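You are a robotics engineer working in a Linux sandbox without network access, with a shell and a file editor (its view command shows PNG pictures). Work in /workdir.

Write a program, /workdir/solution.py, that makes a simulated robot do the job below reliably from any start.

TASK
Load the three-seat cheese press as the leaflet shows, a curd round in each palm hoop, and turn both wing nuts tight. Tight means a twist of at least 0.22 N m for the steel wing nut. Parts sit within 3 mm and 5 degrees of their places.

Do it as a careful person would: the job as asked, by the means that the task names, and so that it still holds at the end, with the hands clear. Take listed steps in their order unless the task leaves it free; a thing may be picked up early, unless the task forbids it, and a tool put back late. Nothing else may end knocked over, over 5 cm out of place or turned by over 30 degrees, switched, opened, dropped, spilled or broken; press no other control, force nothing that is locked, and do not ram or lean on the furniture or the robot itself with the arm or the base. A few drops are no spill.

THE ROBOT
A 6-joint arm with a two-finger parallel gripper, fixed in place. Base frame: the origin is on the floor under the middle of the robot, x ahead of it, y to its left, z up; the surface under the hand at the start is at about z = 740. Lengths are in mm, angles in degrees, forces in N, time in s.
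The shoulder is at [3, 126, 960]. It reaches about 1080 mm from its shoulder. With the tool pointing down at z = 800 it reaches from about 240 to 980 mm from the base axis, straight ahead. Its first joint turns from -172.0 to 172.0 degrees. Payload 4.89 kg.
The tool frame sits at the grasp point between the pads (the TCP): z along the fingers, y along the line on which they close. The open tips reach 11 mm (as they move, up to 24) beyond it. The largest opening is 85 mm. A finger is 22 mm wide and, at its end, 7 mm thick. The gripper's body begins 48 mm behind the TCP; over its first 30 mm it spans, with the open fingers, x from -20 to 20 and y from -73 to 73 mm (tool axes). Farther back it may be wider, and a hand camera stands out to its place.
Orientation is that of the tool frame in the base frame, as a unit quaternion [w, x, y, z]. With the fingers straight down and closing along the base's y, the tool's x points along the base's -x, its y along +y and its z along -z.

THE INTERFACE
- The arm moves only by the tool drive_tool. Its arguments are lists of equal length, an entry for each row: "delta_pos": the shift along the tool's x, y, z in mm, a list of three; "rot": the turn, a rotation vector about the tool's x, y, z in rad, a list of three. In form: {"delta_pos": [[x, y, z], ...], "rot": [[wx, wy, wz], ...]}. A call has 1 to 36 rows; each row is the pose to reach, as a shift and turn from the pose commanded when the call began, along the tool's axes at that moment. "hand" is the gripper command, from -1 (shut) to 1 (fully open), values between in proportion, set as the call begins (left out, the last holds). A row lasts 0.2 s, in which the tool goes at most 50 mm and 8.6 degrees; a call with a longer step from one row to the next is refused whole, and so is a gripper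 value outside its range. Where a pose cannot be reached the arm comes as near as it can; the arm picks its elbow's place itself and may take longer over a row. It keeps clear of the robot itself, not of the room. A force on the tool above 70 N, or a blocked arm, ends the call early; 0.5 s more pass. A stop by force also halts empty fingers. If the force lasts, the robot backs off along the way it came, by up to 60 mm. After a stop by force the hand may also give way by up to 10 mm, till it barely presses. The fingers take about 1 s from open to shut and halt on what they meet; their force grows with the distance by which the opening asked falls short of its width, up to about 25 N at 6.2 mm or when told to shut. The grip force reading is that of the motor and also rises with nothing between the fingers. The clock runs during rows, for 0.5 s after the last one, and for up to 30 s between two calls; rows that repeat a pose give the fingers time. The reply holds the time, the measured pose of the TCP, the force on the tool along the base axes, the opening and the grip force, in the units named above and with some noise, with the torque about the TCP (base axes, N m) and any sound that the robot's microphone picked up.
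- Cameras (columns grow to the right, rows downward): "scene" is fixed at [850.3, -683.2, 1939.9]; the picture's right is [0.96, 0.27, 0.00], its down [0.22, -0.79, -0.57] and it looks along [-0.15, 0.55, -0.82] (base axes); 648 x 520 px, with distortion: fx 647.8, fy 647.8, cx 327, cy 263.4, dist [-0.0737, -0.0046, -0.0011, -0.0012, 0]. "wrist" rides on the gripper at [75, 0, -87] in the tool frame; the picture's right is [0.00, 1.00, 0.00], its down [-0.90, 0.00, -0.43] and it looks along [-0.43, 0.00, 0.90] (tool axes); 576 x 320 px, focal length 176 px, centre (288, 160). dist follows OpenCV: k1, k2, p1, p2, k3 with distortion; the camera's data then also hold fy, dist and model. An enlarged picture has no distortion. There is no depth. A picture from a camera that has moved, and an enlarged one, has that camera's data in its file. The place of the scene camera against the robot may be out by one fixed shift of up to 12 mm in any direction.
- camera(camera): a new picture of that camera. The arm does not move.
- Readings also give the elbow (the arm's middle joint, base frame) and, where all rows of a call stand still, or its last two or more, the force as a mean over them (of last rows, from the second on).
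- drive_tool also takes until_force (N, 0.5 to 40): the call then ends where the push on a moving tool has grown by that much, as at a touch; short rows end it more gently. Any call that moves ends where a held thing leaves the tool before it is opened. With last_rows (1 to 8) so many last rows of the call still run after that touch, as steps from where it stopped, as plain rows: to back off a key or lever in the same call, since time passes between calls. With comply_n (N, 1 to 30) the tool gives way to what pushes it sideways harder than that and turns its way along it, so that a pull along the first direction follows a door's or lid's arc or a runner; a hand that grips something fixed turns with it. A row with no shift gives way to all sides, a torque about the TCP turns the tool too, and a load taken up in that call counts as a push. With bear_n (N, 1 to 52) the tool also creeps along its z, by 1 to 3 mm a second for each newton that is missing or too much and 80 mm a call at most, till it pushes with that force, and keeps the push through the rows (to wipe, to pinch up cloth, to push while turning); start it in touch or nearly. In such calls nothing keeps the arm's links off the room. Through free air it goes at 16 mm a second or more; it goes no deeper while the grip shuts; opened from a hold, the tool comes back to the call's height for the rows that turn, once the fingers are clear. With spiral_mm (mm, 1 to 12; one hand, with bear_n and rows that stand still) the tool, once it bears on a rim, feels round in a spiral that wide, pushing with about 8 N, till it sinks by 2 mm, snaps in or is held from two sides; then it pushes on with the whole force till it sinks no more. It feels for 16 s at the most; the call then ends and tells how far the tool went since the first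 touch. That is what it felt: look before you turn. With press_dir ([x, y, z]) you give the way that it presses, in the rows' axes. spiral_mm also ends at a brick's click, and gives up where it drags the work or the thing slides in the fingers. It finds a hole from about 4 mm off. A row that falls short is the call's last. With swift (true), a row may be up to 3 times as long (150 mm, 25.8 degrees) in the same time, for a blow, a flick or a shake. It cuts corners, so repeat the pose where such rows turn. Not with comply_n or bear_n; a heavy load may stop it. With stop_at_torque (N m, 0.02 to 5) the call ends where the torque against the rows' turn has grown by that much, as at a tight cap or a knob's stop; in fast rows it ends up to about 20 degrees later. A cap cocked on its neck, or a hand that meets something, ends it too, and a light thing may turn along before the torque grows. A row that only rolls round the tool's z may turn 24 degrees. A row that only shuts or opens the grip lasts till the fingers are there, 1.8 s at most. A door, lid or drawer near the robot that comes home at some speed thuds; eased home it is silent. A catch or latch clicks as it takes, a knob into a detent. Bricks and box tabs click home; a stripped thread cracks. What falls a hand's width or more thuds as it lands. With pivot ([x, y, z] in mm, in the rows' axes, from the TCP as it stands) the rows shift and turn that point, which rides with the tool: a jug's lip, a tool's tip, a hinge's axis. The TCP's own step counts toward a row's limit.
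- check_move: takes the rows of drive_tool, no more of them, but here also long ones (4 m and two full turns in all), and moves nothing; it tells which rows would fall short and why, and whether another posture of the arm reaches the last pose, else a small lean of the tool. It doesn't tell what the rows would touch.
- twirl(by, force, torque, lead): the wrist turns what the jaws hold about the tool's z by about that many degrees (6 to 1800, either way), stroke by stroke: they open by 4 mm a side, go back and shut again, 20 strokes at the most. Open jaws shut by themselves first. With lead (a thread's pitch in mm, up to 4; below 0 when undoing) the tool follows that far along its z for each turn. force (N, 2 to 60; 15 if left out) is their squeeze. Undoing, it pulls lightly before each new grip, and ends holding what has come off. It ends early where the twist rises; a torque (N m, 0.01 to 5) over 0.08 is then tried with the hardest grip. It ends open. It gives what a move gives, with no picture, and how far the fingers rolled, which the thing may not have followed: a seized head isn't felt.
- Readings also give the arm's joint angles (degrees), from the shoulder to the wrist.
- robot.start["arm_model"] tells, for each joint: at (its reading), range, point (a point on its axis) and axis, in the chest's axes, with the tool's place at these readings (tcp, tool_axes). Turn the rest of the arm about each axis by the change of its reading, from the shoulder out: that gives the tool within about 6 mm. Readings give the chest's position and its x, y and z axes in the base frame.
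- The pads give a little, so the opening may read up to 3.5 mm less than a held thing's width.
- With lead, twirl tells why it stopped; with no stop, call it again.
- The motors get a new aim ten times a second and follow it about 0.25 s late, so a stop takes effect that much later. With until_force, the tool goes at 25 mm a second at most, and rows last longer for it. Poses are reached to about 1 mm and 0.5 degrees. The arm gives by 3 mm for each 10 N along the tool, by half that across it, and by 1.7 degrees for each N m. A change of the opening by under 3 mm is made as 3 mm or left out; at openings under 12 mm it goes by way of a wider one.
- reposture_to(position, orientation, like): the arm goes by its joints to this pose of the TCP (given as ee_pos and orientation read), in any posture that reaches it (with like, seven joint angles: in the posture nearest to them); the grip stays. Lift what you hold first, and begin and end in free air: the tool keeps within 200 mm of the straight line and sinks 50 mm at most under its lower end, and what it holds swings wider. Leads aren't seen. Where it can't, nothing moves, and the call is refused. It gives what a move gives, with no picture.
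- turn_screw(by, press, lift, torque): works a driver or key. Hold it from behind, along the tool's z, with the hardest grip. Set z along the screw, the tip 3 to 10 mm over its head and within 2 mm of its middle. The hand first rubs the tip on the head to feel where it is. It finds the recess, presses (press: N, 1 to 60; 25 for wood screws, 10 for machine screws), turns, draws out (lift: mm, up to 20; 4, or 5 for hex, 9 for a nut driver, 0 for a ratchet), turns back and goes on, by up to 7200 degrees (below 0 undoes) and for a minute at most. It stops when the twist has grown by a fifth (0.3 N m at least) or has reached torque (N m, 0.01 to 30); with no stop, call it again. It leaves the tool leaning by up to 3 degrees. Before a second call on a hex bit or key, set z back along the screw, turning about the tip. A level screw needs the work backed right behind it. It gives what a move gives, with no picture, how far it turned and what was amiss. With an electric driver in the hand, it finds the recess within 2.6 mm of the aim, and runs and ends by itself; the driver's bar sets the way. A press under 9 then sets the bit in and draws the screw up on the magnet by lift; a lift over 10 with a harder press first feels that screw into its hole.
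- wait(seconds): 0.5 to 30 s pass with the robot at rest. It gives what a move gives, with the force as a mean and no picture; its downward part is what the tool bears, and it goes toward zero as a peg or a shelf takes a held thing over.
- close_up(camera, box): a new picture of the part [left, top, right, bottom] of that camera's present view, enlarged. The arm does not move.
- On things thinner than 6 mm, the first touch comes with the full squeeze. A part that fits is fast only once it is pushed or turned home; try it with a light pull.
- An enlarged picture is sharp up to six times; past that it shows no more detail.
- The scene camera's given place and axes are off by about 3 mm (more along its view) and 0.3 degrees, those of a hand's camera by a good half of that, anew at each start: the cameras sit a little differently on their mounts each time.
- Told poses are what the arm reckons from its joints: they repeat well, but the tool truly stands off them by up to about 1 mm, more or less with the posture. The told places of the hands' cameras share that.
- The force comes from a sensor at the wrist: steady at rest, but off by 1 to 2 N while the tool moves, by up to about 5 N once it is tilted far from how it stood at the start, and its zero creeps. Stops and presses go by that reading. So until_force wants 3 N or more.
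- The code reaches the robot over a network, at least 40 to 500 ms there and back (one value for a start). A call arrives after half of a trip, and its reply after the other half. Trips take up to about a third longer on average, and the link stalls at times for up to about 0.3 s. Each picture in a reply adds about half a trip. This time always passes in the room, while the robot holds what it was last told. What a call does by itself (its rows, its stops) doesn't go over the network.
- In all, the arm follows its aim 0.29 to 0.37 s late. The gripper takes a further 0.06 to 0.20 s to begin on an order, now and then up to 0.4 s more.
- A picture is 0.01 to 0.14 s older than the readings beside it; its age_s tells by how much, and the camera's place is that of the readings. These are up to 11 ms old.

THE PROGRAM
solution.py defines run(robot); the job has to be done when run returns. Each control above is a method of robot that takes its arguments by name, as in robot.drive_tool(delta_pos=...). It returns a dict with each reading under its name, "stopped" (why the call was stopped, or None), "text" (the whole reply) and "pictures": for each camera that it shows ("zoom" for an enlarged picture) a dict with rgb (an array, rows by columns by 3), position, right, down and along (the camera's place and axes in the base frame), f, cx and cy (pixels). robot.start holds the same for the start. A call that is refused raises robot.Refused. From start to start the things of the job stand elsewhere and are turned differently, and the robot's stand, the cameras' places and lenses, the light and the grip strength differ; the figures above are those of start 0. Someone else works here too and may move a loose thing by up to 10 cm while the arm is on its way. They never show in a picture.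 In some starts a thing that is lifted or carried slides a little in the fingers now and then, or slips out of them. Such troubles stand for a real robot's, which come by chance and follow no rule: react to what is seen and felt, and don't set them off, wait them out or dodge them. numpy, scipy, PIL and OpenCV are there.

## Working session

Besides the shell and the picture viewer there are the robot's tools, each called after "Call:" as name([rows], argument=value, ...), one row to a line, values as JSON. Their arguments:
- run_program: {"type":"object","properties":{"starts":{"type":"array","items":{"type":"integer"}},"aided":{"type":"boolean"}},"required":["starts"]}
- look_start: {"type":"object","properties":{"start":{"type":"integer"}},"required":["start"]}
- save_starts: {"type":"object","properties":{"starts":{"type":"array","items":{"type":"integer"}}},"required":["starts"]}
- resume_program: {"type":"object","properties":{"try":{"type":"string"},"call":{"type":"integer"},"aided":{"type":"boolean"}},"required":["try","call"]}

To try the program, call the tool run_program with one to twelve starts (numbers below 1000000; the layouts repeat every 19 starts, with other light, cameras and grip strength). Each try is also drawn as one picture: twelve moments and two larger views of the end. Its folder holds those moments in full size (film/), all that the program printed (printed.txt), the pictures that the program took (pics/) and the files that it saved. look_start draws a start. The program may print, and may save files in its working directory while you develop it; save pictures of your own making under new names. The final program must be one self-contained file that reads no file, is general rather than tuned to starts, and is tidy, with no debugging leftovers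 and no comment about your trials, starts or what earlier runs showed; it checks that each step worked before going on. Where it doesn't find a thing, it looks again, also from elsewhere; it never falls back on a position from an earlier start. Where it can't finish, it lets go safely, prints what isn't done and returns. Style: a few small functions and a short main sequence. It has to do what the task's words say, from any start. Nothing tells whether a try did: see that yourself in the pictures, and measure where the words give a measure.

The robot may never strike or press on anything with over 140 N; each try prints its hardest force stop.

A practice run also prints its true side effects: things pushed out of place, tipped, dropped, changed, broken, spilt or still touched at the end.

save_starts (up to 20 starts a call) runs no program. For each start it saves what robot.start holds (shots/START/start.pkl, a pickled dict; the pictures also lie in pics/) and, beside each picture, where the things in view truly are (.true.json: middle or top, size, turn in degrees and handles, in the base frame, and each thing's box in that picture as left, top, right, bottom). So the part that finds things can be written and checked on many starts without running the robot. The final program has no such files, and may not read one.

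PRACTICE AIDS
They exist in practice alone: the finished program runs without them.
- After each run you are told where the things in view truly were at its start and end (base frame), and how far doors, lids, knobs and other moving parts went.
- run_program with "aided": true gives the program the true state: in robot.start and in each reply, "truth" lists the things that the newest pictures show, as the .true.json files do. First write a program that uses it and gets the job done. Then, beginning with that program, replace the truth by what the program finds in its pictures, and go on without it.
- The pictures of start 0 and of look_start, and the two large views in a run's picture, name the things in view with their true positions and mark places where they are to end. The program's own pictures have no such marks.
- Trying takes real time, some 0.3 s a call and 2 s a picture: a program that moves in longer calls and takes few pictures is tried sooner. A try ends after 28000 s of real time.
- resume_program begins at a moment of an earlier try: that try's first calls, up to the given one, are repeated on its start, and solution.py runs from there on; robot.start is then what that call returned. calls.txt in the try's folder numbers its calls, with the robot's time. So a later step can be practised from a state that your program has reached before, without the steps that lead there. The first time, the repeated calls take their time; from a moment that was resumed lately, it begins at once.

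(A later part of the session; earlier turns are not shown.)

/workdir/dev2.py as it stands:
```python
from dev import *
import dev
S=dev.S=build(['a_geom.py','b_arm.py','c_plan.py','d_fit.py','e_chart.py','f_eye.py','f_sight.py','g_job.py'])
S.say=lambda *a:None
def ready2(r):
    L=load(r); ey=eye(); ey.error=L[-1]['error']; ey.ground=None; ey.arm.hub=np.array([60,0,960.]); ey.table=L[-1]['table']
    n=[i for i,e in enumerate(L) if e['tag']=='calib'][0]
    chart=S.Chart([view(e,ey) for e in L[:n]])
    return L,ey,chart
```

```bash
cd /workdir && cat src/c_plan.py
```

```text
# ---------------------------------------------------------------- the parts

def ring(radius, z, x=0.0):
    angles = np.arange(40) * np.pi / 20
    return np.column_stack([x + radius * np.cos(angles), radius * np.sin(angles), np.full(40, z)])


def box(xs, ys, zs):
    return np.stack(np.meshgrid(xs, ys, zs), -1).reshape(-1, 3).astype(float)


def drum(radius, low, high, bevel):
    return np.vstack([ring(radius - bevel, low), ring(radius, low + bevel),
                      ring(radius, high - bevel), ring(radius - bevel, high)])


def plank(x, y, high, bevel):
    return np.vstack([box((bevel - x, x - bevel), (bevel - y, y - bevel), (0, high)),
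                      box((-x, x), (-y, y), (bevel, high - bevel))])


WING = np.array([(x, y, z) for x, z in ((10.4, 1.4), (22, 13), (23, 20.7), (19, 25), (13, 23), (6.6, 13))
                 for y in (-2.1, 2.1)])
PETAL = [(2, 0, 21), (11.6, -3.2, 21), (23, 0, 21), (11.6, 3.2, 21)]
PETALS = [moved(spin('z', turn), PETAL) for turn in range(0, 360, 60)]
# the convex pieces of each shape; seat and stud are details of the bed, and face is the top of a curd
SOLIDS = {
    'bed': [plank(152, 55, 28, 1)],
    'seat': [ring(32.5, 28)],
    'stud': [drum(4, 107, STUD_TOP, 0.5)],
    'beam': [plank(150, 16, 20, 0.4)],
    'board': [plank(105, 40, 10, 0.5)],
    'follower': [drum(25.5, 0, 14, 1), drum(12.5, 13, 36, 1)],
    'hoop': [drum(29.6, 0, 43.6, 1.5)],
    'curd': [drum(25, 0, 29.8, 3.6)],
    'face': [ring(21.9, 30)],
    'collar': [drum(12.9, 0, 11.5, 1.1)],
    'nut': [np.vstack([ring(10, 0), ring(7.5, 13)]), WING, WING * (-1, 1, 1)],
}
# further edges that show from above
MARKS = {
    'bed': [moved(shift(seat), petal) for seat in SEATS for petal in PETALS],
    'seat': PETALS,
    'hoop': [ring(27.5, 43.2)],
    'beam': [ring(5.5, 19, stud) for stud in STUDS],
    'follower': [ring(12.2, 35.6)],
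    'collar': [ring(5.9, 11.8), ring(12.6, 11)],
    'nut': [ring(4.1, 13), ring(7.5, 13)],
}


class Kind(NamedTuple):
    count: int
    half: tuple      # half sizes of the footprint, before it is rounded out
    round: float
    height: float
    tint: tuple      # colour against the table, as log ratios of red and blue to green
    tilts: tuple     # those in which it can rest, the usual one first

    @property
    def oblong(self):
        return self.half[0] > 0

    @property
    def slab(self):
        return self.half[1] > 0


KINDS = {
    'bed': Kind(1, (152, 55), 0, 28, (0.40, -0.35), (0,)),
    'seat': Kind(0, (0, 0), 32.5, 28, (0.40, -0.35), (0,)),
    'stud': Kind(0, (0, 0), 4, STUD_TOP, (0.13, -0.10), (0,)),
    'beam': Kind(1, (150, 16), 0, 20, (0.43, -0.19), (0,)),
    'board': Kind(1, (105, 40), 0, 10, (0.14, -0.13), (0,)),
    'follower': Kind(3, (0, 0), 25.5, 36, (0.33, -0.37), (0, 20, 90, 120, 180)),
    'hoop': Kind(3, (0, 0), 29.5, 44, (0.23, -0.35), (0, 20, 90)),
    'curd': Kind(3, (0, 0), 25, 30, (0.16, -0.18), (0, 20, 90)),
    'face': Kind(0, (0, 0), 22, 30, (0.16, -0.18), (0,)),
    'collar': Kind(2, (0, 0), 13, 12, (0.32, -0.53), (0, 25, 90)),
    'nut': Kind(2, (13, 0), 10, 25, (0.13, -0.10), (103, 0)),
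}


def rests(name, tilts, levels=(0,), yaws=None):
    """The poses in which a part can rest at these levels, with its middle over the origin."""
    poses = []
    for tilt in tilts:
        pose = spin('x', tilt) @ shift(z=-KINDS[name].height / 2)
        pose = raised(pose, TABLE - moved(pose, np.vstack(SOLIDS[name]))[:, 2].min())
        if yaws is not None:
            turns = yaws
        elif tilt % 180:
            turns = range(0, 360, 45 if tilt < 45 else 15)
        else:
            turns = range(0, 180, 10) if KINDS[name].oblong else (0,)
        poses += [raised(spin('z', turn) @ pose, level) for level in levels for turn in turns]
    return poses


@dataclass(eq=False)
class Part:
    """A thing and its pose: origin in the middle of its base, z along its axis."""
    name: str
    pose: np.ndarray
    loaded: bool = False

    @property
    def kind(self):
        return KINDS[self.name]

    @property
    def lying(self):
        return tilt_of(self.pose) > 45

    @property
    def middle(self):
        return self.pose @ shift(z=self.kind.height / 2)

    @property
    def points(self):
        return moved(self.pose, np.vstack(SOLIDS[self.name]))

    @property
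    def top(self):
        return self.points[:, 2].max()

    @property
    def bottom(self):
        return self.points[:, 2].min()

    @property
    def shell(self):
        """Points that leave no wide gaps round the part's lower edge."""
        x, y = self.kind.half
        return moved(self.pose, box(np.linspace(-x, x, 21), (-y, y), (0,))) if y else self.points[::3]

    def overlaps(self, other):
        return self.name == other.name and np.linalg.norm((self.middle - other.middle)[:3, 3]) < 20

    def gap(self, points):
        """Distance of points from the upright prism round the part; a follower has its knob, the bed its studs."""
        middle = self.middle
        local = moved(inverse(shift(*middle[:3, 3]) @ spin('z', heading(middle[:, 0]))), points)
        beside = np.linalg.norm(np.maximum(np.abs(local[..., :2]) - self.kind.half, 0), axis=-1) - self.kind.round
        gap = np.maximum(beside, points[..., 2] - self.top)
        if self.name == 'follower' and tilt_of(self.pose) < 5:
            gap = np.maximum(gap, np.minimum(beside + 13, points[..., 2] - self.pose[2, 3] - 14))
        if self.name == 'bed':
            stud = np.hypot(np.abs(local[..., 0]) - STUDS[1], local[..., 1]) - 10
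            gap = np.minimum(gap, np.maximum(stud, points[..., 2] - TABLE - STUD_TOP))
        return gap


def hand_points(opening):
    """Points on the outside of the fingers, and of the hand behind them, in the tool frame."""
    end, pad = tip(opening), opening / 2
    fingers = [(x, side * (pad + y), end - back) for x in (-11, 0, 11) for side in (-1, 1)
               for y, back in ((0, 0), (7, 0), (12, 11), (12, 22), (22, 37))]
    body = [(x, y, z) for x, z in ((-20, -48), (20, -48), (-25, -80), (25, -80))
            for y in np.linspace(-1, 1, 9) * (63 + opening / 8)]
    body += [(x, y, z) for x in (-67, -45, 60, 80, 97) for y in (-20, 0, 20) for z in (-82, -120)]
    body += [(r * np.cos(a), r * np.sin(a), z) for r, z in ((42, -95), (45, -160), (62, -215), (62, -290))
             for a in np.arange(12) * np.pi / 6]
    return np.array(fingers), np.array(body)
```

```bash
cd /workdir && cat src/g_job.py
```

```text
# ---------------------------------------------------------------- handling

class Grip(NamedTuple):
    width: float     # in the fingers
    tips: float      # height of the fingertips over the part's base
    floor: float     # least height of their lowest corner
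    across: float    # width when the part lies on its side
    spot: float      # where along its axis it is taken then


class Grasp(NamedTuple):
    part: Part
    base: np.ndarray    # the part's pose, with the end that is to be uppermost
    pose: np.ndarray    # the tool's pose
    width: float
    slant: float        # the angle between their axes


GRIPS = {
    'hoop': Grip(59, 22, 2, 59, 32),
    'curd': Grip(50, 18, 13, 50, 25),
    'follower': Grip(26, 18, 16, 51, 17),
    'beam': Grip(32, 4, 2, 20, 10),
    'collar': Grip(26, 2.5, 1.5, 26, 17),
    'nut': Grip(4.5, 15, 15, 46, 19.5),
}


def grasps(part):
    """The ways to take a part. Hoops, curds and collars are alike at both ends."""
    grip, tilt = GRIPS[part.name], tilt_of(part.pose)
    bases = [part.pose if tilt > 5 else shift(*part.pose[:3, 3]) @ spin('z', heading(part.pose[:, 0]))]
    if part.lying and part.name in ('hoop', 'curd', 'collar'):
        bases.append(part.pose @ shift(z=part.kind.height) @ spin('x', 180))
    for base in bases:
        frame, (width, tips, floor) = base, grip[:3]
        if part.lying:
            spot = moved(base, (0, 0, grip.spot))
            frame = shift(*spot[:2], max(spot[2] - 13, part.bottom + 1.5)) @ spin('z', heading(base[:, 2]))
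            width, tips, floor = grip.across, 0, 0
        elif not part.kind.oblong:
            frame = base @ spin('z', heading(base[2]))
        for yaw in (0, 180) if part.kind.oblong or 5 < tilt < 175 else range(0, 360, 15):
            for lean in (0, 10, -10, 20, -20, 32, -32, 45, -45):
                edge = 11 * lean / 45
                lift = max(tips, floor + (11 - abs(edge)) * abs(np.sin(np.radians(lean))))
                pose = frame @ shift(z=lift) @ attitude(yaw, lean) @ shift(-edge, 0, -tip(width))
                yield Grasp(part, base, pose, width, tilt_of(inverse(base) @ pose @ DOWN))


class Hand:
    """Picks parts up, stands them upright and puts them down."""

    def __init__(self, bench):
        self.bench, self.arm, self.strength, self.tried = bench, bench.arm, 30.0, []

    def cost(self, way):
        """What speaks against a grasp: its slant, the way there, and having been tried before."""
        arm = self.arm
        slant = (7 + way.slant / 20 + max(way.slant - 45, 0) / 4) * (way.slant > 3)
        travel = np.linalg.norm(turn_between(arm.pose, way.pose)) / 4 + apart(way.pose, arm.pose) / 300
        repeats = sum(np.abs((pose - way.pose)[:3] * (20, 20, 20, 1)).max() < 5 for pose in self.tried)
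        return slant + travel + abs(arm.winding(way.pose)) / 120 + 3 * repeats

    def choose(self, parts):
        """The grasp with the most room for its cost, and the opening to come with."""
        arm, options = self.arm, []
        for part in parts:
            ways = [way for way in grasps(part) if arm.works_at(way.pose)]
            costs = [self.cost(way) for way in ways]
            for play, aside, enough in ((16, 0, 10), (8, 0, 6), (8, 2, 2), (8, -2, 2)) if ways else ():
                shifted = [way._replace(pose=way.pose @ shift(y=aside)) for way in ways]
                rooms = self.bench.room([way.pose for way in shifted], ways[0].width + play, part)
                options += [(min(room, enough) + 3 * min(room, 0) - cost, way, way.width + play)
                            for room, cost, way in zip(rooms, costs, shifted)]
        if not options:
            raise Trouble(f'a {parts[0].name} is out of reach')
        _, way, opening = max(options, key=lambda option: option[0])
        merit, room = _, self.bench.room([way.pose], opening, way.part)[0]  #dbg
        say('  grasp', way.part.name, np.round(way.pose[:3, 3]), 'merit', round(merit, 1), 'room', round(room), 'slant', round(way.slant), 'roll', round(arm.posture(way.pose)[5]), 'opening', opening)  #dbg
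        return way, opening

    def sight(self, name):
        """Goes over a loose part and looks at it, searching for it if it has gone. Returns the part."""
        for _ in range(6):
            way, opening = self.choose([part for part in self.bench.named(name) if not part.loaded])
            was = way.part.middle
            self.bench.hover(was, heading(way.pose[:, 1]) - 90, opening=opening)
            if not self.bench.look(way.part, 24):
                self.bench.search(way.part)
            elif apart(was, way.part.middle) < 15:
                return way.part
        raise Trouble(f'a {name} is not to be found')

    def skim(self, way, opening):
        """Feels for the table, and sets the fingertips so that they just clear it as they close."""
        growth = (tip(opening) - tip(way.width)) * way.pose[2, 2]
        self.arm.lower(raised(way.pose, -growth - 7), way.pose[2, 3] - np.arange(0, 11, 3))
        say('  skim touched', round(self.arm.pose[2, 3] - way.pose[2, 3] + growth, 1))  #dbg
        self.arm.go(at_height(way.pose, self.arm.pose[2, 3] + growth + 0.3))

    def pinch(self):
        """Closes on a curd just enough to hold it, by less the stronger the gripper is."""
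        for squeeze in (45, 58):
            self.arm.grip(54)
            self.arm.grip(48.7 - squeeze / self.strength)
            if self.arm.reply['grip_force'] > 2:
                return

    def take(self, way, opening):
        """Comes down round a part, feeling for anything in the way, and grips it."""
        arm, part = self.arm, way.part
        top = part.top - moved(way.pose, hand_points(opening)[0])[:, 2].min() + way.pose[2, 3]
        over = at_height(way.pose, max(top + 14, way.pose[2, 3] + 45))
        self.bench.travel(over, opening, max(arm.pose[2, 3], top + 14))
        self.tried.append(way.pose)
        if arm.lower(way.pose, [top, way.pose[2, 3]]) and arm.pose[2, 3] > way.pose[2, 3] + 2:
            raise Mishap(f'the fingers met something beside a {part.name}')
        if part.name == 'nut' and part.lying:
            self.skim(way, opening)
        if part.name == 'curd':
            self.pinch()
        else:
            arm.grip(0)
            self.strength = arm.reply['grip_force']
        if abs(arm.opening - way.width) > 4 or arm.reply['grip_force'] < 0.7:
            raise Mishap(f'the fingers missed a {part.name}')
        hold = inverse(arm.pose) @ way.base
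        hold[1, 3] = 0
        arm.held = part, hold if way.slant > 3 else shift(*hold[:3, 3]) @ DOWN

    def fetch(self, name):
        """Ends with a part of this kind square in the fingers."""
        for _ in range(4):
            way, opening = self.choose([self.sight(name)])
            self.take(way, opening)
            if way.slant <= 3:
                return
            self.set_aside()
        raise Mishap(f'a {name} does not stand upright')

    def release(self):
        self.arm.let_go()
        self.arm.grip(min(self.arm.opening + 16, 85))

    def resting(self):
        """The tool's pose that lays the held part over the origin: upright, or at the least tilt that it keeps."""
        part, hold = self.arm.held
        lean = np.degrees(np.arctan2(-hold[0, 2], -hold[2, 2]))
        if abs(lean) > 80:
            lean -= np.sign(lean) * min((tilt for tilt in part.kind.tilts if tilt >= abs(lean) - 45), default=0)
        pose = attitude(0, np.clip(lean, -45, 45))
        held, fingers = Part(part.name, pose @ hold), moved(pose, hand_points(self.arm.opening)[0])
        return shift(*-held.middle[:2, 3], -min(held.bottom, fingers[:, 2].min() - 1)) @ pose

    def free_place(self):
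        """The tool's pose that lays the held part in the open, where it is easy to take again."""
        arm, bench, (part, hold), rest = self.arm, self.bench, self.arm.held, self.resting()
        again = min(grasps(Part(part.name, rest @ hold)), key=lambda way: way.slant).pose
        spots = box(*(np.arange(-360, 361, 30),) * 2, (0,)) + at_height(arm.pose @ hold, TABLE)[:3, 3]
        gaps = [other.gap(spots) for other in bench.beside(part)] + [bench.chart.read(bench.chart.bare, spots) - 45]
        merits = np.minimum(np.min(gaps, 0), 65) - np.linalg.norm(spots - arm.pose[:3, 3], axis=1) / 15
        options = []
        for k in np.argsort(-merits):
            for yaw in range(0, 360, 30):
                down, retake = (shift(*spots[k]) @ spin('z', yaw) @ pose for pose in (rest, again))
                if arm.works_at(down, 15) and arm.works_at(retake, 25):
                    room = min(*bench.room([down, retake], arm.opening + 16, part), 15)
                    options.append((merits[k] + 5 * room - 4 * np.linalg.norm(turn_between(arm.pose, down)), down))
            if len(options) > 150:
                break
        if not options:
            raise Trouble(f'there is no free place for a {part.name}')
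        return max(options, key=lambda option: option[0])[1]

    def set_aside(self):
        arm, bench, pose = self.arm, self.bench, self.free_place()
        hold, merit = arm.held[1], 0  #dbg
        say('  aside', np.round((pose @ hold)[:3, 3]), 'tilt', round(tilt_of(pose @ hold)), 'merit', round(merit))  #dbg
        bench.travel(raised(pose, 20))
        arm.lower(raised(pose, -4), [pose[2, 3]])
        self.release()
        arm.rise()

    def recover(self):
        """Ends with the hand empty and raised."""
        for _ in range(3):
            with suppress(Mishap):
                if self.arm.held:
                    self.set_aside()
                else:
                    self.release()
                    self.arm.rise()
                return
        raise Trouble('the hand does not come free')


# ---------------------------------------------------------------- the job

class Slot(NamedTuple):
    name: str
    along: float      # place along the bed
    rim: float        # height of the part's base where it enters,
    release: float    # where it is let go,
    rest: float       # and where it ends
    under: str        # what it is put on or in


SLOTS = [*(Slot('hoop', seat, 28, 21, 21, 'seat') for seat in SEATS),
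         *(Slot('curd', seat, 65, 49, 21, 'hoop') for seat in SEATS),
         *(Slot('follower', seat, 65, 51, 51, 'hoop') for seat in SEATS),
         Slot('beam', 0, STUD_TOP, 87, 87, 'follower'),
         *(Slot('collar', stud, STUD_TOP, 107, 107, 'stud') for stud in STUDS),
         *(Slot('nut', stud, STUD_TOP, 126.4, 125.5, 'collar') for stud in STUDS)]
CENTRED = 2.5               # how far off a part may sit where no stud guides it
PITCH = 1.25                # of the studs' thread
SEATED = 119.5              # height of a tight nut's base
WOUND = 170.0               # how far the last joint turns either way
SNUG, TIGHT = 0.12, 0.45    # twists; the second is twice what is asked, to allow for the sensor


class Press:
    """Loads the press and tightens it."""

    def __init__(self, bench):
        self.bench, self.arm, self.hand, self.filled = bench, bench.arm, Hand(bench), {}

    def place(self, slot, height):
        return self.bench.bed.pose @ shift(slot.along, 0, height)

    def goal(self, slot, turn):
        return self.place(slot, slot.release) @ spin('z', turn) @ inverse(self.arm.held[1])

    def go_beside(self, slot):
        """Carries the held part to the side of the bed, next to its slot. Returns the turn it has there."""
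        arm, bench, (part, hold) = self.arm, self.bench, self.arm.held
        turns, opening, options = (0, 180), arm.opening, []
        if slot.name == 'nut':
            turns = [WOUND - 22 - arm.winding(self.goal(slot, 0))]
        for turn in turns:
            goal = self.goal(slot, turn)
            for side in (-100, 100):
                gate = shift(*bench.bed.pose[:2, 1] * side, max(slot.rim + 12, 58) - slot.release) @ goal
                if arm.reaches(goal) and arm.reaches(gate):
                    room = min(*bench.room([goal], opening + 16, part), *bench.room([gate], opening, part, hold))
                    cost, route = bench.plan(gate)
                    options.append((cost + 3 * max(10 - room, 0) ** 2 + len(route) / 4, turn, gate))
        if not options:
            raise Trouble('the bed is out of reach')
        _, turn, gate = min(options, key=lambda option: option[0])
        bench.travel(gate)
        return turn

    def approach(self, slot):
        """Brings the held part next to its slot and looks at both. Returns the turn it is to have."""
        turn = self.go_beside(slot)
        height = next((other.rest for other in SLOTS if other.name == slot.under), 0)
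        if not self.bench.shows(Part(slot.under, self.place(slot, height))):
            self.bench.find_bed()
            turn = self.go_beside(slot)
        self.bench.look_in_hand()
        return turn

    def insert(self, slot, turn):
        """Lowers the held part into its slot, feeling for the way in if it stops short."""
        arm, limit = self.arm, max((slot.rim - slot.release) / 3, 2.3)
        for _ in range(3):
            goal = self.goal(slot, turn)
            over = raised(goal, max(slot.rim + 12, 58) - slot.release)
            arm.drive(arm.line(arm.pose, over, 25) + [over])
            arm.lower(raised(goal, -3 * (slot.name != 'curd')), [goal[2, 3], goal[2, 3] + slot.rim - slot.release])
            if arm.pose[2, 3] - goal[2, 3] > limit and slot.name != 'curd':
                arm.drive([arm.pose] * 3, bear_n=6, spiral_mm=4)
            say('  placed', slot.name, 'high', round(arm.pose[2, 3] - goal[2, 3], 1))  #dbg
            if arm.pose[2, 3] - goal[2, 3] < limit + 5 * (slot.name == 'nut'):
                return
            arm.rise()
            self.bench.look_at_bed(0)
            self.bench.look_in_hand()
        raise Mishap(f'a {slot.name} does not go into its place')

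    def put(self, slot):
        """Fetches a part and brings it into its slot; a nut is given its first turn."""
        self.hand.fetch(slot.name)
        self.insert(slot, self.approach(slot))
        if slot.name == 'nut':
            self.arm.roll(self.arm.winding() + WOUND, 15, bear_n=3, stop_at_torque=SNUG)

    def centre(self, slot, part):
        """Shifts a part to the middle of its seat; a curd is pushed there with the wall of its hoop."""
        arm, seat = self.arm, self.place(slot, slot.rest)
        handle = min(self.bench.named(slot.name.replace('curd', 'hoop')), key=lambda other: apart(other.pose, seat))
        self.hand.take(*self.hand.choose([handle]))
        arm.let_go()
        home = shift(*(seat - handle.pose)[:2, 3]) @ arm.pose
        arm.drive([shift(*(seat - part.pose)[:2, 3] * 1.4 / apart(seat, part.pose), 0.7) @ home] * 4 + [home] * 2)
        handle.pose = seat

    def occupant(self, slot):
        """The part that is newly seen to sit in a slot, or None."""
        bench = self.bench
        for part in bench.named(slot.name):
            if not part.loaded and apart(part.pose, self.place(slot, 0)) < 30:
                local = inverse(bench.bed.pose) @ part.pose
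                if not bench.look_at_bed(0):
                    bench.find_bed()
                    bench.hover(self.place(slot, 0), heading(bench.bed.pose[:, 0]))
                seen = bench.seated(slot.name, self.place(slot, slot.rest))
                part.pose = bench.bed.pose @ local if seen is None else seen
                if seen is not None:
                    return part
        return None

    def load(self, slot):
        """Fills a slot, starting afresh after a mishap."""
        part = None
        for _ in range(10):
            try:
                if part:
                    self.centre(slot, part)
                else:
                    self.put(slot)
                self.hand.release()
                self.arm.rise()
            except Mishap as mishap:
                print('Trying again:', mishap)
                say('  MISHAP', mishap)  #dbg
                self.hand.recover()
            part = self.occupant(slot)
            if part and (slot.rim == STUD_TOP or apart(part.pose, self.place(slot, 0)) < CENTRED):
                part.loaded, self.filled[slot] = True, part
                return
        raise Trouble(f'a {slot.name} is not in its place')

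    def seize(self, nut):
        """Takes a nut on its stud by the boss, with the wings between the fingers and the wrist wound back."""
        arm, bench, reach = self.arm, self.bench, shift(z=4 + tip(17)) @ DOWN
        over = raised(nut.pose @ reach, 40)
        bench.travel(over @ spin('z', arm.winding(over) - np.clip(arm.winding(), -WOUND, WOUND)), 34, over[2, 3])
        seen = bench.seated('nut', nut.pose)
        if seen is None:
            raise Mishap('a nut is not seen on its stud')
        nut.pose, aligned = seen, arm.winding(seen @ reach)
        roll = min(WOUND, WOUND + 22 - (WOUND + 22 - aligned) % 180)
        arm.roll(arm.winding() - roll)
        pose = seen @ reach @ spin('z', aligned - roll)
        if arm.lower(pose, [pose[2, 3] + 21, pose[2, 3]]) and arm.pose[2, 3] > pose[2, 3] + 2:
            raise Mishap('the fingers met the top of a nut')
        arm.grip(0)
        if abs(arm.opening - 17) > 4:
            raise Mishap('the fingers missed a nut')

    def run_down(self, height):
        """Turns the hand as far as the wrist goes, slowly near the seat; tells whether the nut came snug."""
        near = height < SEATED + 1.5
        return self.arm.roll(self.arm.winding() + WOUND, 5 if near else 15, stop_at_torque=SNUG) and near

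    def twist(self, _):
        """Turns the hand in small steps, reading the twist at rest; tells whether the nut came tight."""
        arm, zero = self.arm, self.arm.reply['wrist_torque'][2]
        while arm.winding() > 3 - WOUND:
            arm.drive([arm.pose @ spin('z', 2.5)] * 2)
            if arm.reply['wrist_torque'][2] - zero > TIGHT:
                say('  twists', zero, arm.reply['wrist_torque'][2])  #dbg
                return True
        return False

    def stroke(self, slot, turn):
        """Takes a nut, turns it and lets it go. Returns what the turn tells, or False after a mishap."""
        arm, nut = self.arm, self.filled[slot]
        try:
            self.seize(nut)
            start = arm.winding()
            done = turn(nut.pose[2, 3] - TABLE)
            turned = start - arm.winding()
            nut.pose = at_height(nut.pose, max(nut.pose[2, 3] - PITCH * turned / 360, TABLE + SEATED))
            say('  stroke turned', round(turned), 'done', done, 'height', round(nut.pose[2, 3] - TABLE, 1))  #dbg
            self.hand.release()
            arm.go(raised(arm.pose, 40))
            return done
        except Mishap as mishap:
            print('Trying again:', mishap)
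            say('  MISHAP', mishap)  #dbg
            self.hand.recover()
            self.bench.find_bed()
            self.bench.hover(nut.pose, heading(self.bench.bed.pose[:, 0]))
            if self.bench.seated('nut', nut.pose) is None:
                self.filled.pop(slot).loaded = False
                self.load(slot)
            return False

    def tighten(self, slots):
        """Runs the nuts down by turns, so that the beam stays level, then tightens them, the later one first."""
        snug = []
        for _ in range(30):
            slot = max((slot for slot in slots if slot not in snug), key=lambda slot: self.filled[slot].pose[2, 3])
            if self.stroke(slot, self.run_down):
                snug.insert(0, slot)
            if len(snug) == len(slots):
                break
        else:
            raise Trouble('a nut does not run down its stud')
        for slot in snug:
            if not any(self.stroke(slot, self.twist) for _ in range(5)):
                raise Trouble('a nut does not come tight')


def run(robot):
    np.set_printoptions(suppress=True)  #dbg
    bench = Bench(Arm(robot))
    press = Press(bench)
    try:
        bench.survey()
        for slot in SLOTS:
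            press.load(slot)
        press.tighten(SLOTS[-2:])
        bench.arm.rise()
        print('The press is loaded and both nuts are tight.')
    except (Trouble, Mishap) as trouble:
        undone = [slot.name for slot in SLOTS if slot not in press.filled] + ['tightening']
        print(f'Stopped: {trouble}. Not done:', ', '.join(undone))
        with suppress(Trouble):
            press.hand.recover()
    finally:  #dbg
        dump()  #dbg
```

```bash
cd /workdir && cat src/e_chart.py src/f_eye.py src/f_sight.py
```

```text
def odds(part, others):
    """A weight for a pose: less for an unusual tilt, and for one that floats or sinks into something."""
    tilt, points = tilt_of(part.pose), part.points
    gap = min((other.gap(points).min() for other in others if apart(other.pose, part.pose) < 350), default=99)
    borne = points[:, 2].min() < TABLE + 3 or gap < 3
    leaning = min(abs(tilt - rest) for rest in (0, 90, 103, 120, 180)) > 0.01
    weight = (0.85 if gap < 5 else 0.7) if leaning else 1.0 if round(tilt) in (0, part.kind.tilts[0]) else 0.9
    return weight * (1.0 if borne and gap > -5 else 0.6)


def ranked(name, results, others=None):
    """Scores and poses, best first; with the other parts given, weighted by their odds."""
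    if others is not None:
        results = [(score * odds(Part(name, pose), others), pose) for score, pose in results]
    return sorted(results, key=lambda result: -result[0])


def recognise(views, name, poses, reach, others=()):
    """The best of the poses after sliding and fitting, as score and pose."""
    fitted = []
    for _, pose in ranked(name, match(views, name, poses, reach), others)[:4]:
        turn = 10 if KINDS[name].oblong or 1 < tilt_of(pose) < 179 else 0
        fitted.append(fit(views, name, pose, (5, 5, 0, 0, 0, turn)))
        if len(fitted) < 4 and name not in ('bed', 'board'):
            fitted.append(fit(views, name, pose, (5, 5, 5, 8, 8, turn), (4, 3, 2, 1.2)))
    return ranked(name, match(views, name, fitted, 0, 1.2), others)[0]


class Chart:
    """The table from above, pieced together from the nearest views."""
    CELL = 3.0
    WARM = 0.22    # a cell this much redder than the table is something else

    def __init__(self, views):
        self.views, self.eye = views, views[0].eye
        spots = np.array([view.told[:2, 3] for view in views])
        self.low = spots.min(0) - 620
        self.cells = self.grid(*(np.arange(low, high, self.CELL) for low, high in zip(self.low, spots.max(0) + 620)))
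        image = weights = 0.0
        for view, spot in zip(views, spots):
            pixels = view.project(self.cells)
            nearness = np.exp(-np.square((self.cells[..., :2] - spot) / 100).sum(2))
            weight = (view.sample(view.open, pixels) > 0.99) * nearness
            image, weights = image + view.sample(view.image, pixels) * weight[..., None], weights + weight
        self.seen = weights > 0
        image = np.float32(image / np.maximum(weights, 1e-300)[..., None])
        if self.eye.ground is None:
            blue = (image[..., 1] - image[..., 0])[self.seen]
            self.eye.ground = np.median(image[self.seen][blue > 0.5 * np.percentile(blue, 90)], 0)
        self.colours = cv2.GaussianBlur(image, (0, 0), 0.7) - self.eye.ground
        self.warm = self.colours[..., 0] - self.colours[..., 1]

    @staticmethod
    def grid(xs, ys):
        return np.stack(np.meshgrid(xs, ys, [TABLE + 12], indexing='ij'), -1)[:, :, 0]

    def cover(self, outlines, margin):
        """The cells within a margin of convex outlines."""
        mask = np.ones(self.seen.shape, np.uint8)
        mask[0, 0] = 0
        for outline in outlines:
            corners = np.int32((outline[:, :2] - self.low) / self.CELL + 0.5)
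            cv2.fillConvexPoly(mask, cv2.convexHull(corners[:, ::-1].copy()), 0)
        return self.depth(mask) <= margin

    def mark_bounds(self, parts):
        """Notes each cell's distance from the end of the bare table, and from what stands on it or behind it."""
        rims = cv2.morphologyEx(self.colours[..., 2], cv2.MORPH_TOPHAT, disc(3))
        other = (self.warm > self.WARM) | (rims > 0.15) | ~self.seen
        other &= ~self.cover([part.points for part in parts], 12)
        labels, _ = ndimage.label(other, np.ones((3, 3)))
        long = [k for k, (rows, columns) in enumerate(ndimage.find_objects(labels), 1)
                if np.hypot(rows.stop - rows.start, columns.stop - columns.start) * self.CELL > 110]
        table, hub = self.eye.table[:, 0], self.eye.arm.hub[:2]
        other = np.isin(labels, long)
        behind = self.cover([hub + np.vstack([1.6 * (table - hub), 12 * (table - hub)])], 0)
        behind &= np.linalg.norm(self.cells[..., :2] - hub, axis=2) > 420
        tall, top = other & behind, self.cover([table], 0)
        self.bare, self.clear = self.depth(top & ~other), self.depth(~tall) - np.minimum(self.depth(tall), 30)
        self.leaflet = self.foot(tall & top & self.seen)

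    def depth(self, mask):
        return cv2.distanceTransform(np.uint8(mask), cv2.DIST_L2, 5) * self.CELL

    def foot(self, mask):
        """The pose of the leaflet's foot, a straight edge of the largest thing in the mask, or None."""
        labels, count = ndimage.label(cv2.morphologyEx(np.uint8(mask), cv2.MORPH_OPEN, disc(8)))
        if not count:
            return None
        cells = self.cells[labels == np.bincount(labels[labels > 0]).argmax()]
        yaws = heading(cells.mean(0) - self.eye.arm.hub) + np.arange(-45, 46)
        depths = cells @ np.array([spin('z', yaw)[:3, 0] for yaw in yaws]).T
        fronts = depths < depths.min(0) + 3 * self.CELL
        best = fronts.sum(0).argmax()
        edge = cells[fronts[:, best]]
        return shift(*edge.mean(0)[:2], TABLE) @ spin('z', yaws[best]) if 250 < len(edge) < 450 else None

    def read(self, layer, points):
        cells = np.int32(np.clip((points[..., :2] - self.low) / self.CELL, 0, np.array(layer.shape) - 1))
        return layer[cells[..., 0], cells[..., 1]]

    def gap(self, points):
        """Distance of points from the tall things, of which the leaflet leans away."""
        gap = self.read(self.clear, points)
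        if self.leaflet is None:
            return gap
        x, y, z = np.moveaxis(moved(inverse(self.leaflet), points), -1, 0)
        return np.where((np.abs(y) < 290) & (x < 135), np.maximum(gap, 0.45 * z - 0.89 * x - 8), gap)

    def peaks(self, name, parts):
        """Likely places of a part beside the known ones, each with its yaw."""
        kind = KINDS[name]
        heat = likeness(self.colours, name)
        if name == 'nut':
            light = np.uint8(np.clip(self.colours[..., 2] * 60 + 128, 0, 255))
            heat = np.minimum(cv2.absdiff(light, cv2.medianBlur(light, 15)), 24) * np.clip(self.warm, 0.02, 0.2)
        free = self.seen & ~self.cover([part.points for part in parts], 0 if kind.slab else 5)
        if not kind.slab:
            free &= cv2.dilate(cv2.erode(np.uint8((self.warm > self.WARM) & free), disc(15)), disc(18)) == 0
        free &= self.depth(self.cover([self.eye.table[:, 0]], 0)) > 15
        size = (kind.half[0] + kind.round + 20) // self.CELL
        span, radius, responses = np.arange(-size, size + 1) * self.CELL, kind.round + kind.half[0] / 2, []
        for yaw in range(0, 180, 4) if kind.slab else (0,):
            local = np.abs(moved(spin('z', -yaw), self.grid(span, span)))[..., :2]
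            out = (local - kind.half).max(2) if kind.slab else np.linalg.norm(local, axis=2) - radius
            inner, outer = out < 0, (out > 5) & (out < 15)
            kernel = np.float32(inner / inner.sum() - 0.7 * outer / outer.sum())
            responses.append(cv2.filter2D(np.float32(heat * free), -1, kernel))
        best, yaws = np.max(responses, 0), 4 * np.argmax(responses, 0)
        tops = np.argwhere((best == ndimage.maximum_filter(best, 25 if kind.slab else 9)) & (best > 0.02) & free)
        tops = tops[np.argsort(-best[tuple(tops.T)])[:30 if name == 'nut' else kind.count + 5]]
        return [(self.cells[i, j], yaws[i, j]) for i, j in tops if self.facing(self.cells[i, j])]

    def facing(self, spot):
        """The nearest views that show a spot."""
        views = [view for view in self.views if view.sample(view.open, view.project(spot[None])).min() > 0.9]
        return sorted(views, key=lambda view: np.linalg.norm(view.told[:3, 3] - spot))[:3]


def disc(radius):
    return cv2.getStructuringElement(cv2.MORPH_ELLIPSE, (2 * radius + 1, 2 * radius + 1))

# ---------------------------------------------------------------- looking

def table_points(picture, joints=()):
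    """Points of the blue table top that a picture shows, leaving out the robot's blue joint caps."""
    camera, centre = camera_pose(picture), (picture['cx'], picture['cy'])
    light = np.log(cv2.blur(picture['rgb'].astype(np.float32), (5, 5)) + 10)
    blue = light[..., 2] - light[..., 0]
    mask = np.uint8(blue > max(0.4 * np.percentile(blue, 90), 0.1))
    for joint in joints:
        joint = moved(inverse(camera), joint)
        scale = picture['f'] / max(joint[2], 200)
        cv2.circle(mask, np.int32(centre + scale * joint[:2]), int(200 * scale), 0, -1)
    labels, _ = ndimage.label(cv2.morphologyEx(mask, cv2.MORPH_OPEN, np.ones((7, 7))))
    pixels = np.argwhere(labels == np.bincount(labels[labels > 0], minlength=2)[1:].argmax() + 1)[:, ::-1]
    rays = np.column_stack([(pixels - centre) / picture['f'], np.ones(len(pixels))]) @ camera[:3, :3].T
    return np.float32(camera[:2, 3] + rays[:, :2] * (TABLE - camera[2, 3]) / np.minimum(rays[:, 2:], -0.2))


class Eye:
    """The wrist camera, and the places from which it overlooks the table."""

    def __init__(self, arm):
        start = arm.robot.start
        self.arm, self.lens = arm, start['pictures']['wrist']
        self.mount, self.error, self.ground = inverse(arm.pose) @ camera_pose(self.lens), np.eye(4), None
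        joints = np.add(start['chest position'], start['arm_model']['point'])
        seen = table_points(start['pictures']['scene'], joints), table_points(self.lens)
        self.table = cv2.convexHull(np.vstack(seen))

    def inside(self, pose):
        """How far a pose is inside the table's outline."""
        return cv2.pointPolygonTest(self.table, pose[:2, 3].tolist(), True)

    def picture(self, window):
        reply = self.arm.robot.close_up(camera='wrist', box=[int(round(edge)) for edge in window])
        keep(self, reply)  #dbg
        return reply['pictures']['zoom']

    def zoom(self, points, margin):
        """A view of the points with a margin round them."""
        local = moved(inverse(self.arm.pose @ self.mount @ self.error), points)
        scale = self.lens['f'] / np.maximum(local[:, 2:], 20)
        pixels = local[:, :2] * scale + (self.lens['cx'], self.lens['cy'])
        size = np.array(self.lens['rgb'].shape[1::-1])
        low = np.clip((pixels - margin * scale).min(0), 0, size * 5 / 6)
        high = np.clip((pixels + margin * scale).max(0), low + size / 12, size)
        return View(self.picture([*low, *high]), self)

    def stations(self):
        """High poses well inside the table's outline, and so clear of the walls, by their bearing."""
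        for swing in range(-140, 141, 2):
            for out in (570, 510, 630, 450, 690):
                spot = shift(*self.arm.hub[:2], TABLE + 410) @ spin('z', swing) @ shift(out)
                pose = spot @ attitude(-90, -8) @ shift(-40)
                if self.inside(spot) > 115 and self.arm.reaches(pose):
                    yield swing, pose
                    break

    def sweep(self, spacing=20):
        """Views of the whole table; each may show more of it, and so open up further stations."""
        views, now = {}, self.arm.bearing(self.arm.pose)
        while True:
            options = []
            for swing, pose in self.stations():
                gap = min((abs(swing - done) for done in views), default=spacing)
                if gap > spacing / 2:
                    options.append((abs(gap - spacing) / 4 + abs(swing - now) / 10, swing, pose))
            if not options:
                break
            _, now, pose = min(options)
            self.arm.follow(self.arm.route(pose, pose[2, 3], 700), pose, opening=85)
            TAG[0] = 'survey'  #dbg
            picture = self.picture([140, 0, 500, 185])
            self.table = cv2.convexHull(np.vstack([self.table[:, 0], table_points(picture)]))
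            views[now] = View(picture, self)
        if not views:
            raise Trouble('the table is not to be seen')
        return list(views.values())

    def align(self, bed):
        """Takes the camera's mounting error, and the bed's pose, from views all round the bed."""
        views = []
        for turn in (-150, -60, 30, 120):
            pose = at_height(shift(*bed.pose[:2, 3]), CRUISE) @ attitude(self.arm.bearing(bed.pose) + turn) @ shift(-20)
            self.arm.follow(self.arm.route(pose, CRUISE if views else self.arm.pose[2, 3], 900 if views else 600), pose)
            TAG[0] = 'calib'  #dbg
            views.append(self.zoom(bed.points, 15))
        bed.pose = calibrate(self, views, bed.pose)


class Bench:
    """Finds the parts, keeps track of them, and moves the hand between them."""

    def __init__(self, arm):
        self.arm, self.eye, self.chart, self.parts = arm, Eye(arm), None, []
        self.doubts = []    # places where a part was thought to be and was not

    def named(self, name):
        return [part for part in self.parts if part.name == name]

    def beside(self, part):
        return [other for other in self.parts if other is not part]

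    @property
    def bed(self):
        return self.named('bed')[0]

    def survey(self):
        """Finds the parts and the tall things round them; with parts missing, looks again from other places."""
        views = []
        for spacing in (20, 13, 9):
            views += self.eye.sweep(spacing)
            if not self.named('bed') and self.find(Chart(views), 'bed', 1):
                self.eye.align(self.bed)
            self.chart = Chart(views)
            for name, kind in KINDS.items():
                if self.named('bed') and len(self.named(name)) < kind.count:
                    self.find(self.chart, name, kind.count - len(self.named(name)), usual=spacing == 20)
            missing = [name for name, kind in KINDS.items() if len(self.named(name)) < kind.count and name != 'board']
            if not missing:
                self.chart.mark_bounds(self.parts)
                return
        raise Trouble('not to be found: ' + ', '.join(missing))

    def find(self, chart, name, count, usual=True, least=0.33):
        """Adds up to so many further parts of a kind; tells whether there was one."""
        tilts = KINDS[name].tilts[:1 if usual else None]
        tries = [(spot, rests(name, tilts, yaws=yaw + np.arange(-3, 4, 1.5) if KINDS[name].slab else None), 14)
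                 for spot, yaw in chart.peaks(name, self.parts)]
        supports = [part for part in self.parts if part.kind.slab and not KINDS[name].slab]
        for support in self.named('board') * (name == 'curd') if usual else supports:
            tiles = box(*(np.arange(-200, 201, 50),) * 2, (0,)) + support.middle[:3, 3]
            poses = rests(name, tilts, (support.top - TABLE,)) + rests(name, (20,))
            tries += [(spot, poses, 25) for spot in tiles[support.gap(tiles) < 35] if chart.facing(spot)]
        coarse = []
        for spot, poses, reach in tries:
            results = match(chart.facing(spot), name, [shift(*spot[:2]) @ pose for pose in poses], reach)
            coarse += [(score, pose, spot) for score, pose in ranked(name, results, self.parts)[:1]]
        fine = []
        for _, pose, spot in ranked(name, coarse)[:count + 4]:
            score, pose = recognise(chart.facing(spot), name, [pose], 2, self.parts)
            fine.append((score * 0.75 ** sum(map(Part(name, pose).overlaps, self.doubts)), pose))
        known = len(self.parts)
        for score, pose in ranked(name, fine):
            part = Part(name, pose)
            if score > least and len(self.parts) < known + count and not any(map(part.overlaps, self.named(name))):
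                say('  found', name, round(score, 2), np.round(pose[:3, 3], 1), round(tilt_of(pose)))  #dbg
                self.parts.append(part)
        return len(self.parts) > known

    def search(self, part):
        """Looks for a part that is not where it was: round that place first, then all over the table."""
        say('  search', part.name, np.round(part.pose[:3, 3]))  #dbg
        views = []
        for turn in (-45, 45):
            self.hover(part.middle, self.arm.bearing(part.pose) + turn, TABLE + 270, 85)
            TAG[0] = 'search ' + part.name  #dbg
            views.append(self.eye.zoom(part.points, 150))
        self.parts.remove(part)
        if not (self.find(Chart(views), part.name, 1, False, 0.45) or
                any(self.find(Chart(self.eye.sweep(spacing)), part.name, 1, False) for spacing in (18, 11))):
            raise Trouble(f'a {part.name} is lost')
        self.doubts.append(part)

    def look(self, part, reach):
        """Refines a loose part's pose from where the hand is; tells whether it is there."""
        TAG[0] = 'far ' + part.name  #dbg
        view, middle, others = self.eye.zoom(part.points, reach + 10), part.middle, self.beside(part)
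        levels = [0] + [other.top - TABLE for other in others
                        if other.kind.slab and other.gap(at_height(middle, TABLE)[:3, 3]) < reach]
        yaws = heading(middle[:, 0]) + np.arange(-6, 7, 2) if part.kind.slab else None
        poses = [shift(*middle[:2, 3]) @ pose for pose in rests(part.name, part.kind.tilts, levels, yaws)]
        score, pose = recognise([view], part.name, poses + [part.pose], reach, others)
        say('  look', part.name, round(score, 2), np.round(pose[:3, 3], 1), 'tilt', round(tilt_of(pose)), 'moved', round(apart(pose, part.pose), 1), truth_error(Part(part.name, pose)))  #dbg
        there = score > 0.4 and not any(map(Part(part.name, pose).overlaps, others))
        if there:
            part.pose = pose
        return there

    def shows(self, part):
        """Tells whether a part is seen where it is thought to be."""
        TAG[0] = 'under ' + part.name  #dbg
        score, _ = match([self.eye.zoom(part.points, 12)], part.name, [part.pose], 2.4, 1.2)[0]
        say('  shows', part.name, round(score, 2))  #dbg
        return score > 0.38

    def look_at_bed(self, reach):
        """Refines the bed's pose from high up, and moves what is loaded along with it; tells whether it is there."""
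        bed, loaded = self.bed, [part for part in self.parts if part.loaded]
        TAG[0] = 'over bed'  #dbg
        view, pose = self.eye.zoom(bed.points, reach + 12), bed.pose
        if self.arm.held:
            view.hide(self.arm.carried().points)
        if reach:
            turned = [pose @ spin('z', turn) for turn in np.arange(-30, 31, 1.5)]
            _, pose = ranked('bed', match([view], 'bed', turned, reach, 3))[0]
        else:
            for part in loaded:
                view.hide(part.points)
        pose = fit([view], 'bed', pose, (4, 4, 0, 0, 0, 2), (7, 5, 3), marks=False)
        score, pose = match([view], 'bed', [fit([view], 'bed', pose, (2, 2, 0, 0, 0, 1), (2, 1.2))], 0)[0]
        say('  bed', round(score, 2), np.round((inverse(bed.pose) @ pose)[:2, 3], 1), round(heading((inverse(bed.pose) @ pose)[:, 0]), 2), truth_error(Part('bed', pose)))  #dbg
        if score > 0.42:
            change = pose @ inverse(bed.pose)
            for part in loaded + [bed]:
                part.pose = change @ part.pose
        return score > 0.42

    def find_bed(self):
        """Goes high over the bed and takes its pose afresh."""
        self.arm.rise()
        for turn in (90, 0):
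            across = heading(self.bed.pose[:, 0]) + turn
            across += 180 * (np.cos(np.radians(across - self.arm.bearing(self.bed.pose))) < 0)
            self.hover(self.bed.pose, across, TABLE + 280)
            if self.look_at_bed(0) or self.look_at_bed(120):
                return
        raise Trouble('the bed is not to be seen')

    def look_in_hand(self):
        """Corrects the held part's place in the fingers, where they leave enough of it in view."""
        part, hold = self.arm.held
        if part.kind.oblong:
            return
        TAG[0] = 'held ' + part.name  #dbg
        view, tool, play = self.eye.zoom(self.arm.carried().points, 10), self.arm.pose, (2, 0.5, 3, 0.5, 1.5, 0)
        poses = [fit([view], part.name, tool @ shift(z=slid) @ hold, play, axes=tool) for slid in (0, 5)]
        score, pose = ranked(part.name, match([view], part.name, poses, 0, 1.2))[0]
        slid = (inverse(tool) @ Part(part.name, pose).middle - Part(part.name, hold).middle)[:3, 3]
        say('  held', part.name, round(score, 2), np.round(slid, 1), round(tilt_of(pose), 1), truth_error(Part(part.name, pose)))  #dbg
        if score < 0.3:
            raise Mishap(f'the {part.name} is not in the fingers as it was')
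        self.arm.held = part, shift(slid[0], 0, slid[2]) @ hold

    def seated(self, name, pose):
        """The pose of a part that is seen to sit at its place, or None. Of a curd, only the top face shows."""
        TAG[0] = 'done ' + name  #dbg
        view, name = self.eye.zoom(Part(name, pose).points, 12), name.replace('curd', 'face')
        turns = range(0, 180, 6) if name == 'nut' else (0,)
        _, seen = ranked(name, match([view], name, [pose @ spin('z', turn) for turn in turns], 2.4, 1.2))[0]
        seen = fit([view], name, seen, (2, 2, 0, 0, 0, 10 * (name == 'nut')), (2, 1.2))
        score, _ = match([view], name, [seen], 0, 1.2)[0]
        free = fit([view], name, seen, (2, 2, 3, 3, 3, 3))  #dbg
        say('  seated', name, round(score, 2), np.round((seen - pose)[:2, 3], 1), round(heading((inverse(pose) @ seen)[:, 0]), 1), 'free', np.round((free - pose)[:3, 3], 1), round(tilt_of(free), 1), truth_error(Part(name, seen)))  #dbg
        return seen if score > 0.38 and apart(seen, pose) < 4.5 else None

    def room(self, poses, opening, target=None, hold=None):
        """For each pose, the least distance from the hand, and the target if held, to anything else."""
        fingers, body = hand_points(opening)
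        load = [] if hold is None else [Part(target.name, hold).shell]
        points = np.array([moved(pose, np.vstack([body, fingers, *load])) for pose in poses])
        links = np.array([self.arm.links(pose) for pose in poses])
        gaps = [part.gap(points[:, :len(body)] if part is target else points) for part in self.parts]
        gaps += [part.gap(links) for part in self.parts]
        gaps += [(points - self.arm.STAND).max(2), points[:, :len(body), 2] - TABLE + 5]
        known = np.hstack(gaps).min(1)
        overhead = np.maximum(self.chart.gap(links), links[..., 2] - TABLE - 190)
        charted = np.hstack([self.chart.gap(points), overhead]).min(1)
        # the parts still count where the chart leaves no room
        return np.minimum(known + 1.5 * np.minimum(charted, 0), charted)

    def plan(self, pose, opening=0, height=CRUISE):
        """The cost and the route with the most room; a load is carried no higher than it has to be."""
        arm, (part, hold) = self.arm, self.arm.held or (None, None)
        heights = [height]
        if part and height <= CRUISE:
            hang = max(end[2, 3] - Part(part.name, end @ hold).bottom for end in (arm.pose, pose))
            heights = [TABLE + hang + over for over in (30, 58, 100, 155)]
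        options = []
        for level, height in enumerate(heights):
            for detour, reach in enumerate((900, 680, 560, 450)):
                route = arm.route(pose, height, reach)
                lack = np.maximum(14 - self.room(route[::2], max(arm.opening, opening), part, hold), 0)
                beyond = not all(map(arm.reaches, route[::4]))
                options.append((lack @ lack + 1e4 * beyond + 8 * level + detour, route))
                if not lack.any():
                    break
        return min(options, key=lambda option: option[0])

    def travel(self, pose, opening=0, height=CRUISE):
        cost, route = self.plan(pose, opening, height)
        say('  travel cost', round(cost), 'height', round(route[0][2, 3] - TABLE))  #dbg
        self.arm.follow(route, pose, 34 if self.arm.held else 42, opening)

    def hover(self, pose, yaw, height=CRUISE, opening=0):
        """Brings the hand over a pose, drawn back as far as its reach and the tall things demand."""
        outward = self.arm.bearing(pose)
        options = [shift(*pose[:2, 3], height) @ spin('z', outward) @ shift(-back) @ attitude(turn)
                   for back in (0, 40, -40, 80, -80, 120, -120, 160, 200, 240) for turn in (yaw - outward, 0)]
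        reached = np.array([self.arm.reaches(option) for option in options])
        merits = np.minimum(self.room(options, opening or self.arm.opening), 15) + 1e3 * reached
        self.travel(options[np.argmax(merits)], opening, height)
```

```bash
cd /workdir && grep -n -i -B12 -A14 "blocked" runs/033_start64/trace.txt | cut -c1-420 | head -80; ls runs/033_start64; pgrep -fa sim.py; cat src/t_log.py
```

```text
412-    pic 76 over bed
413-  bed 0.64 [ 0.2 -0.6] -0.07 ERR [-0.2 -0.2  0. ] ttilt 0 dyaw 0
414-    pic 77 done collar
415-  seated collar 0.78 [0.2 0.4] 0.0 free [ 0.1 -0.1 -0.8] 1.5 ERR [ 0.1  1.1 -0. ] ttilt 0 dyaw 
416-  grasp nut [618.  -4. 765.] merit -11.8 room 3 slant 58 roll 37 opening 62
417-  travel cost 0 height 205
418-    t=506.5 p=[607.2, -14.3, 945.7] e=[-0.6, 0.5, 0.7] F=[0.0, -1.0, 1.1] T=[0.12, -0.01, -0.01] w=61.9 gf=0.1 q6=-61.1 {'hand': 0.45882352941176463}  
419-    pic 78 far nut
420-  look nut 0.57 [598.9 -24.4 750.2] tilt 103 moved 1.0 ERR [-0.5  0.3  0.4] ttilt 103 dyaw 0
421-  grasp nut [618.  -5. 765.] merit -10.7 room 3 slant 58 roll 37 opening 62
422-  travel cost 416 height 206
423-    t=511.6 p=[617.7, -5.5, 809.7] e=[-0.2, -0.2, -0.3] F=[-2.5, -1.7, 1.7] T=[0.22, -0.38, 0.05] w=61.9 gf=0.0 q6=-36.9 {'hand': 0.45882352941176463}  
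424:    t=514.9 p=[621.1, -5.2, 781.4] e=[3.2, 0.1, 16.4] F=[-2.5, -2.0, 1.5] T=[0.23, -0.36, 0.01] w=61.9 gf=0.0 q6=-37.0 {'until_force': 4.0} stopped in row 14: the arm was blocked; the commanded pose is now the  {'the wrist leant on something, up to 53 N': '', 'stops so far': 1}
425:  MISHAP stopped in row 14: the arm was blocked; the commanded pose is now the measured one
426-    t=516.4 p=[621.2, -5.2, 781.5] e=[0.0, 0.0, 0.0] F=[-2.4, -1.8, 1.4] T=[0.2, -0.36, 0.02] w=78.1 gf=0.1 q6=-37.0 77.9  {'stops so far': 1}
427-    t=518.1 p=[620.1, -5.0, 945.5] e=[-1.1, 0.2, 0.5] F=[-2.1, -2.0, 1.5] T=[0.22, -0.3, -0.01] w=78.1 gf=0.1 q6=-37.1   {'stops so far': 1}
428-  grasp nut [614.  -9. 766.] merit -11.2 room 30 slant 83 roll 51 opening 62
429-  travel cost 245 height 205
430-    t=523.7 p=[608.0, -15.7, 944.5] e=[0.5, 0.0, -0.5] F=[-1.1, -0.4, 0.5] T=[0.02, -0.15, -0.01] w=61.9 gf=0.2 q6=-60.8 {'hand': 0.45882352941176463}  {'stops so far': 1}
431-    pic 79 far nut
432-  look nut 0.58 [598.9 -24.6 750.2] tilt 103 moved 0.2 ERR [-0.5  0.   0.4] ttilt 103 dyaw 0
433-  grasp nut [614.  -9. 766.] merit -11.2 room 30 slant 83 roll 51 opening 62
434-  travel cost 0 height 204
435-    t=527.2 p=[614.6, -9.2, 810.9] e=[0.2, -0.2, -0.2] F=[-0.8, -0.5, 1.8] T=[0.09, -0.17, 0.01] w=61.9 gf=0.1 q6=-51.7 {'hand': 0.45882352941176463}  {'stops so far': 1}
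436-    t=531.7 p=[614.1, -9.0, 766.4] e=[-0.3, 0.0, 0.3] F=[-1.1, -0.8, 1.4] T=[0.11, -0.19, 0.01] w=61.9 gf=0.0 q6=-51.2 {'until_force': 4.0}  {'stops so far': 1}
437-    t=534.0 p=[614.4, -9.1, 760.6] e=[-0.0, -0.1, 4.6] F=[-1.0, -1.0, 2.1] T=[0.15, -0.19, -0.02] w=61.9 gf=0.1 q6=-51.2 {'until_force': 4.0} stopped in row 8: the force on the tool changed by as much as was aske {'stops so far': 1}
438-  skim touched -2.4
439-    t=534.9 p=[614.4, -8.9, 763.7] e=[-0.0, 0.1, -0.4] F=[-1.2, -1.0, 1.2] T=[0.14, -0.19, -0.02] w=61.9 gf=0.1 q6=-51.2   {'stops so far': 1}
calls.txt
film
film.png
log.pkl
pics
printed.txt
solution.py
trace.txt

import pickle, builtins
TRACE=open('trace.txt','w')
def say(*a):
    builtins.print(*a,file=TRACE,flush=True)
LOG = []
TAG=['survey']
def trace(tag, arm, goal, options):
    r=arm.reply
    extra={k:v for k,v in r.items() if k not in ('stopped','text','time_s','ee_pos','orientation','wrist_force','wrist_torque','grip_width','grip_force','joint angles','elbow','chest position','chest axes','truth','pictures','mean force','arm_model') and not k.startswith(('joints allow','stopped in'))}
    e=(arm.pose-goal)[:3,3]
    say(f"    t={r['time_s']} p={r['ee_pos']} e={np.round(e,1).tolist()} F={r['wrist_force']} T={r['wrist_torque']} w={r['grip_width']} gf={r['grip_force']} q6={r['joint angles'][6]} {options or ''} {(r['stopped'] or '')[:70]} {str(extra or '')[:150]}")
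def keep(eye, reply):
    pic=reply['pictures']['zoom']
    p={k:v for k,v in pic.items() if k!='rgb'}; p['png']=cv2.imencode('.png',pic['rgb'][:,:,::-1])[1]
    LOG.append(dict(tag=TAG[0],pic=p,pose=eye.arm.pose.copy(),opening=eye.arm.opening,truth=reply.get('truth'),time=eye.arm.reply['time_s'],table=eye.table,error=eye.error))
    say('    pic',len(LOG)-1,TAG[0])
def dump():
    pickle.dump(LOG,open('log.pkl','wb'))
def truth_error(part):
    T=[t for t in (LOG[-1]['truth'] or []) if part.name.replace('face','curd') in t['name']] if LOG else []
    if not T: return ''
    m=part.middle[:3,3].copy()
    if part.name=='bed': m[2]=805
    t=min(T,key=lambda t:np.linalg.norm(t['centre']-m))
    return f"ERR {np.round(m-t['centre'],1)} ttilt {t['tilt']} dyaw {round((heading(part.pose[:,0])-t['yaw']+90)%180-90) if part.kind.half[0] else ''}"
```

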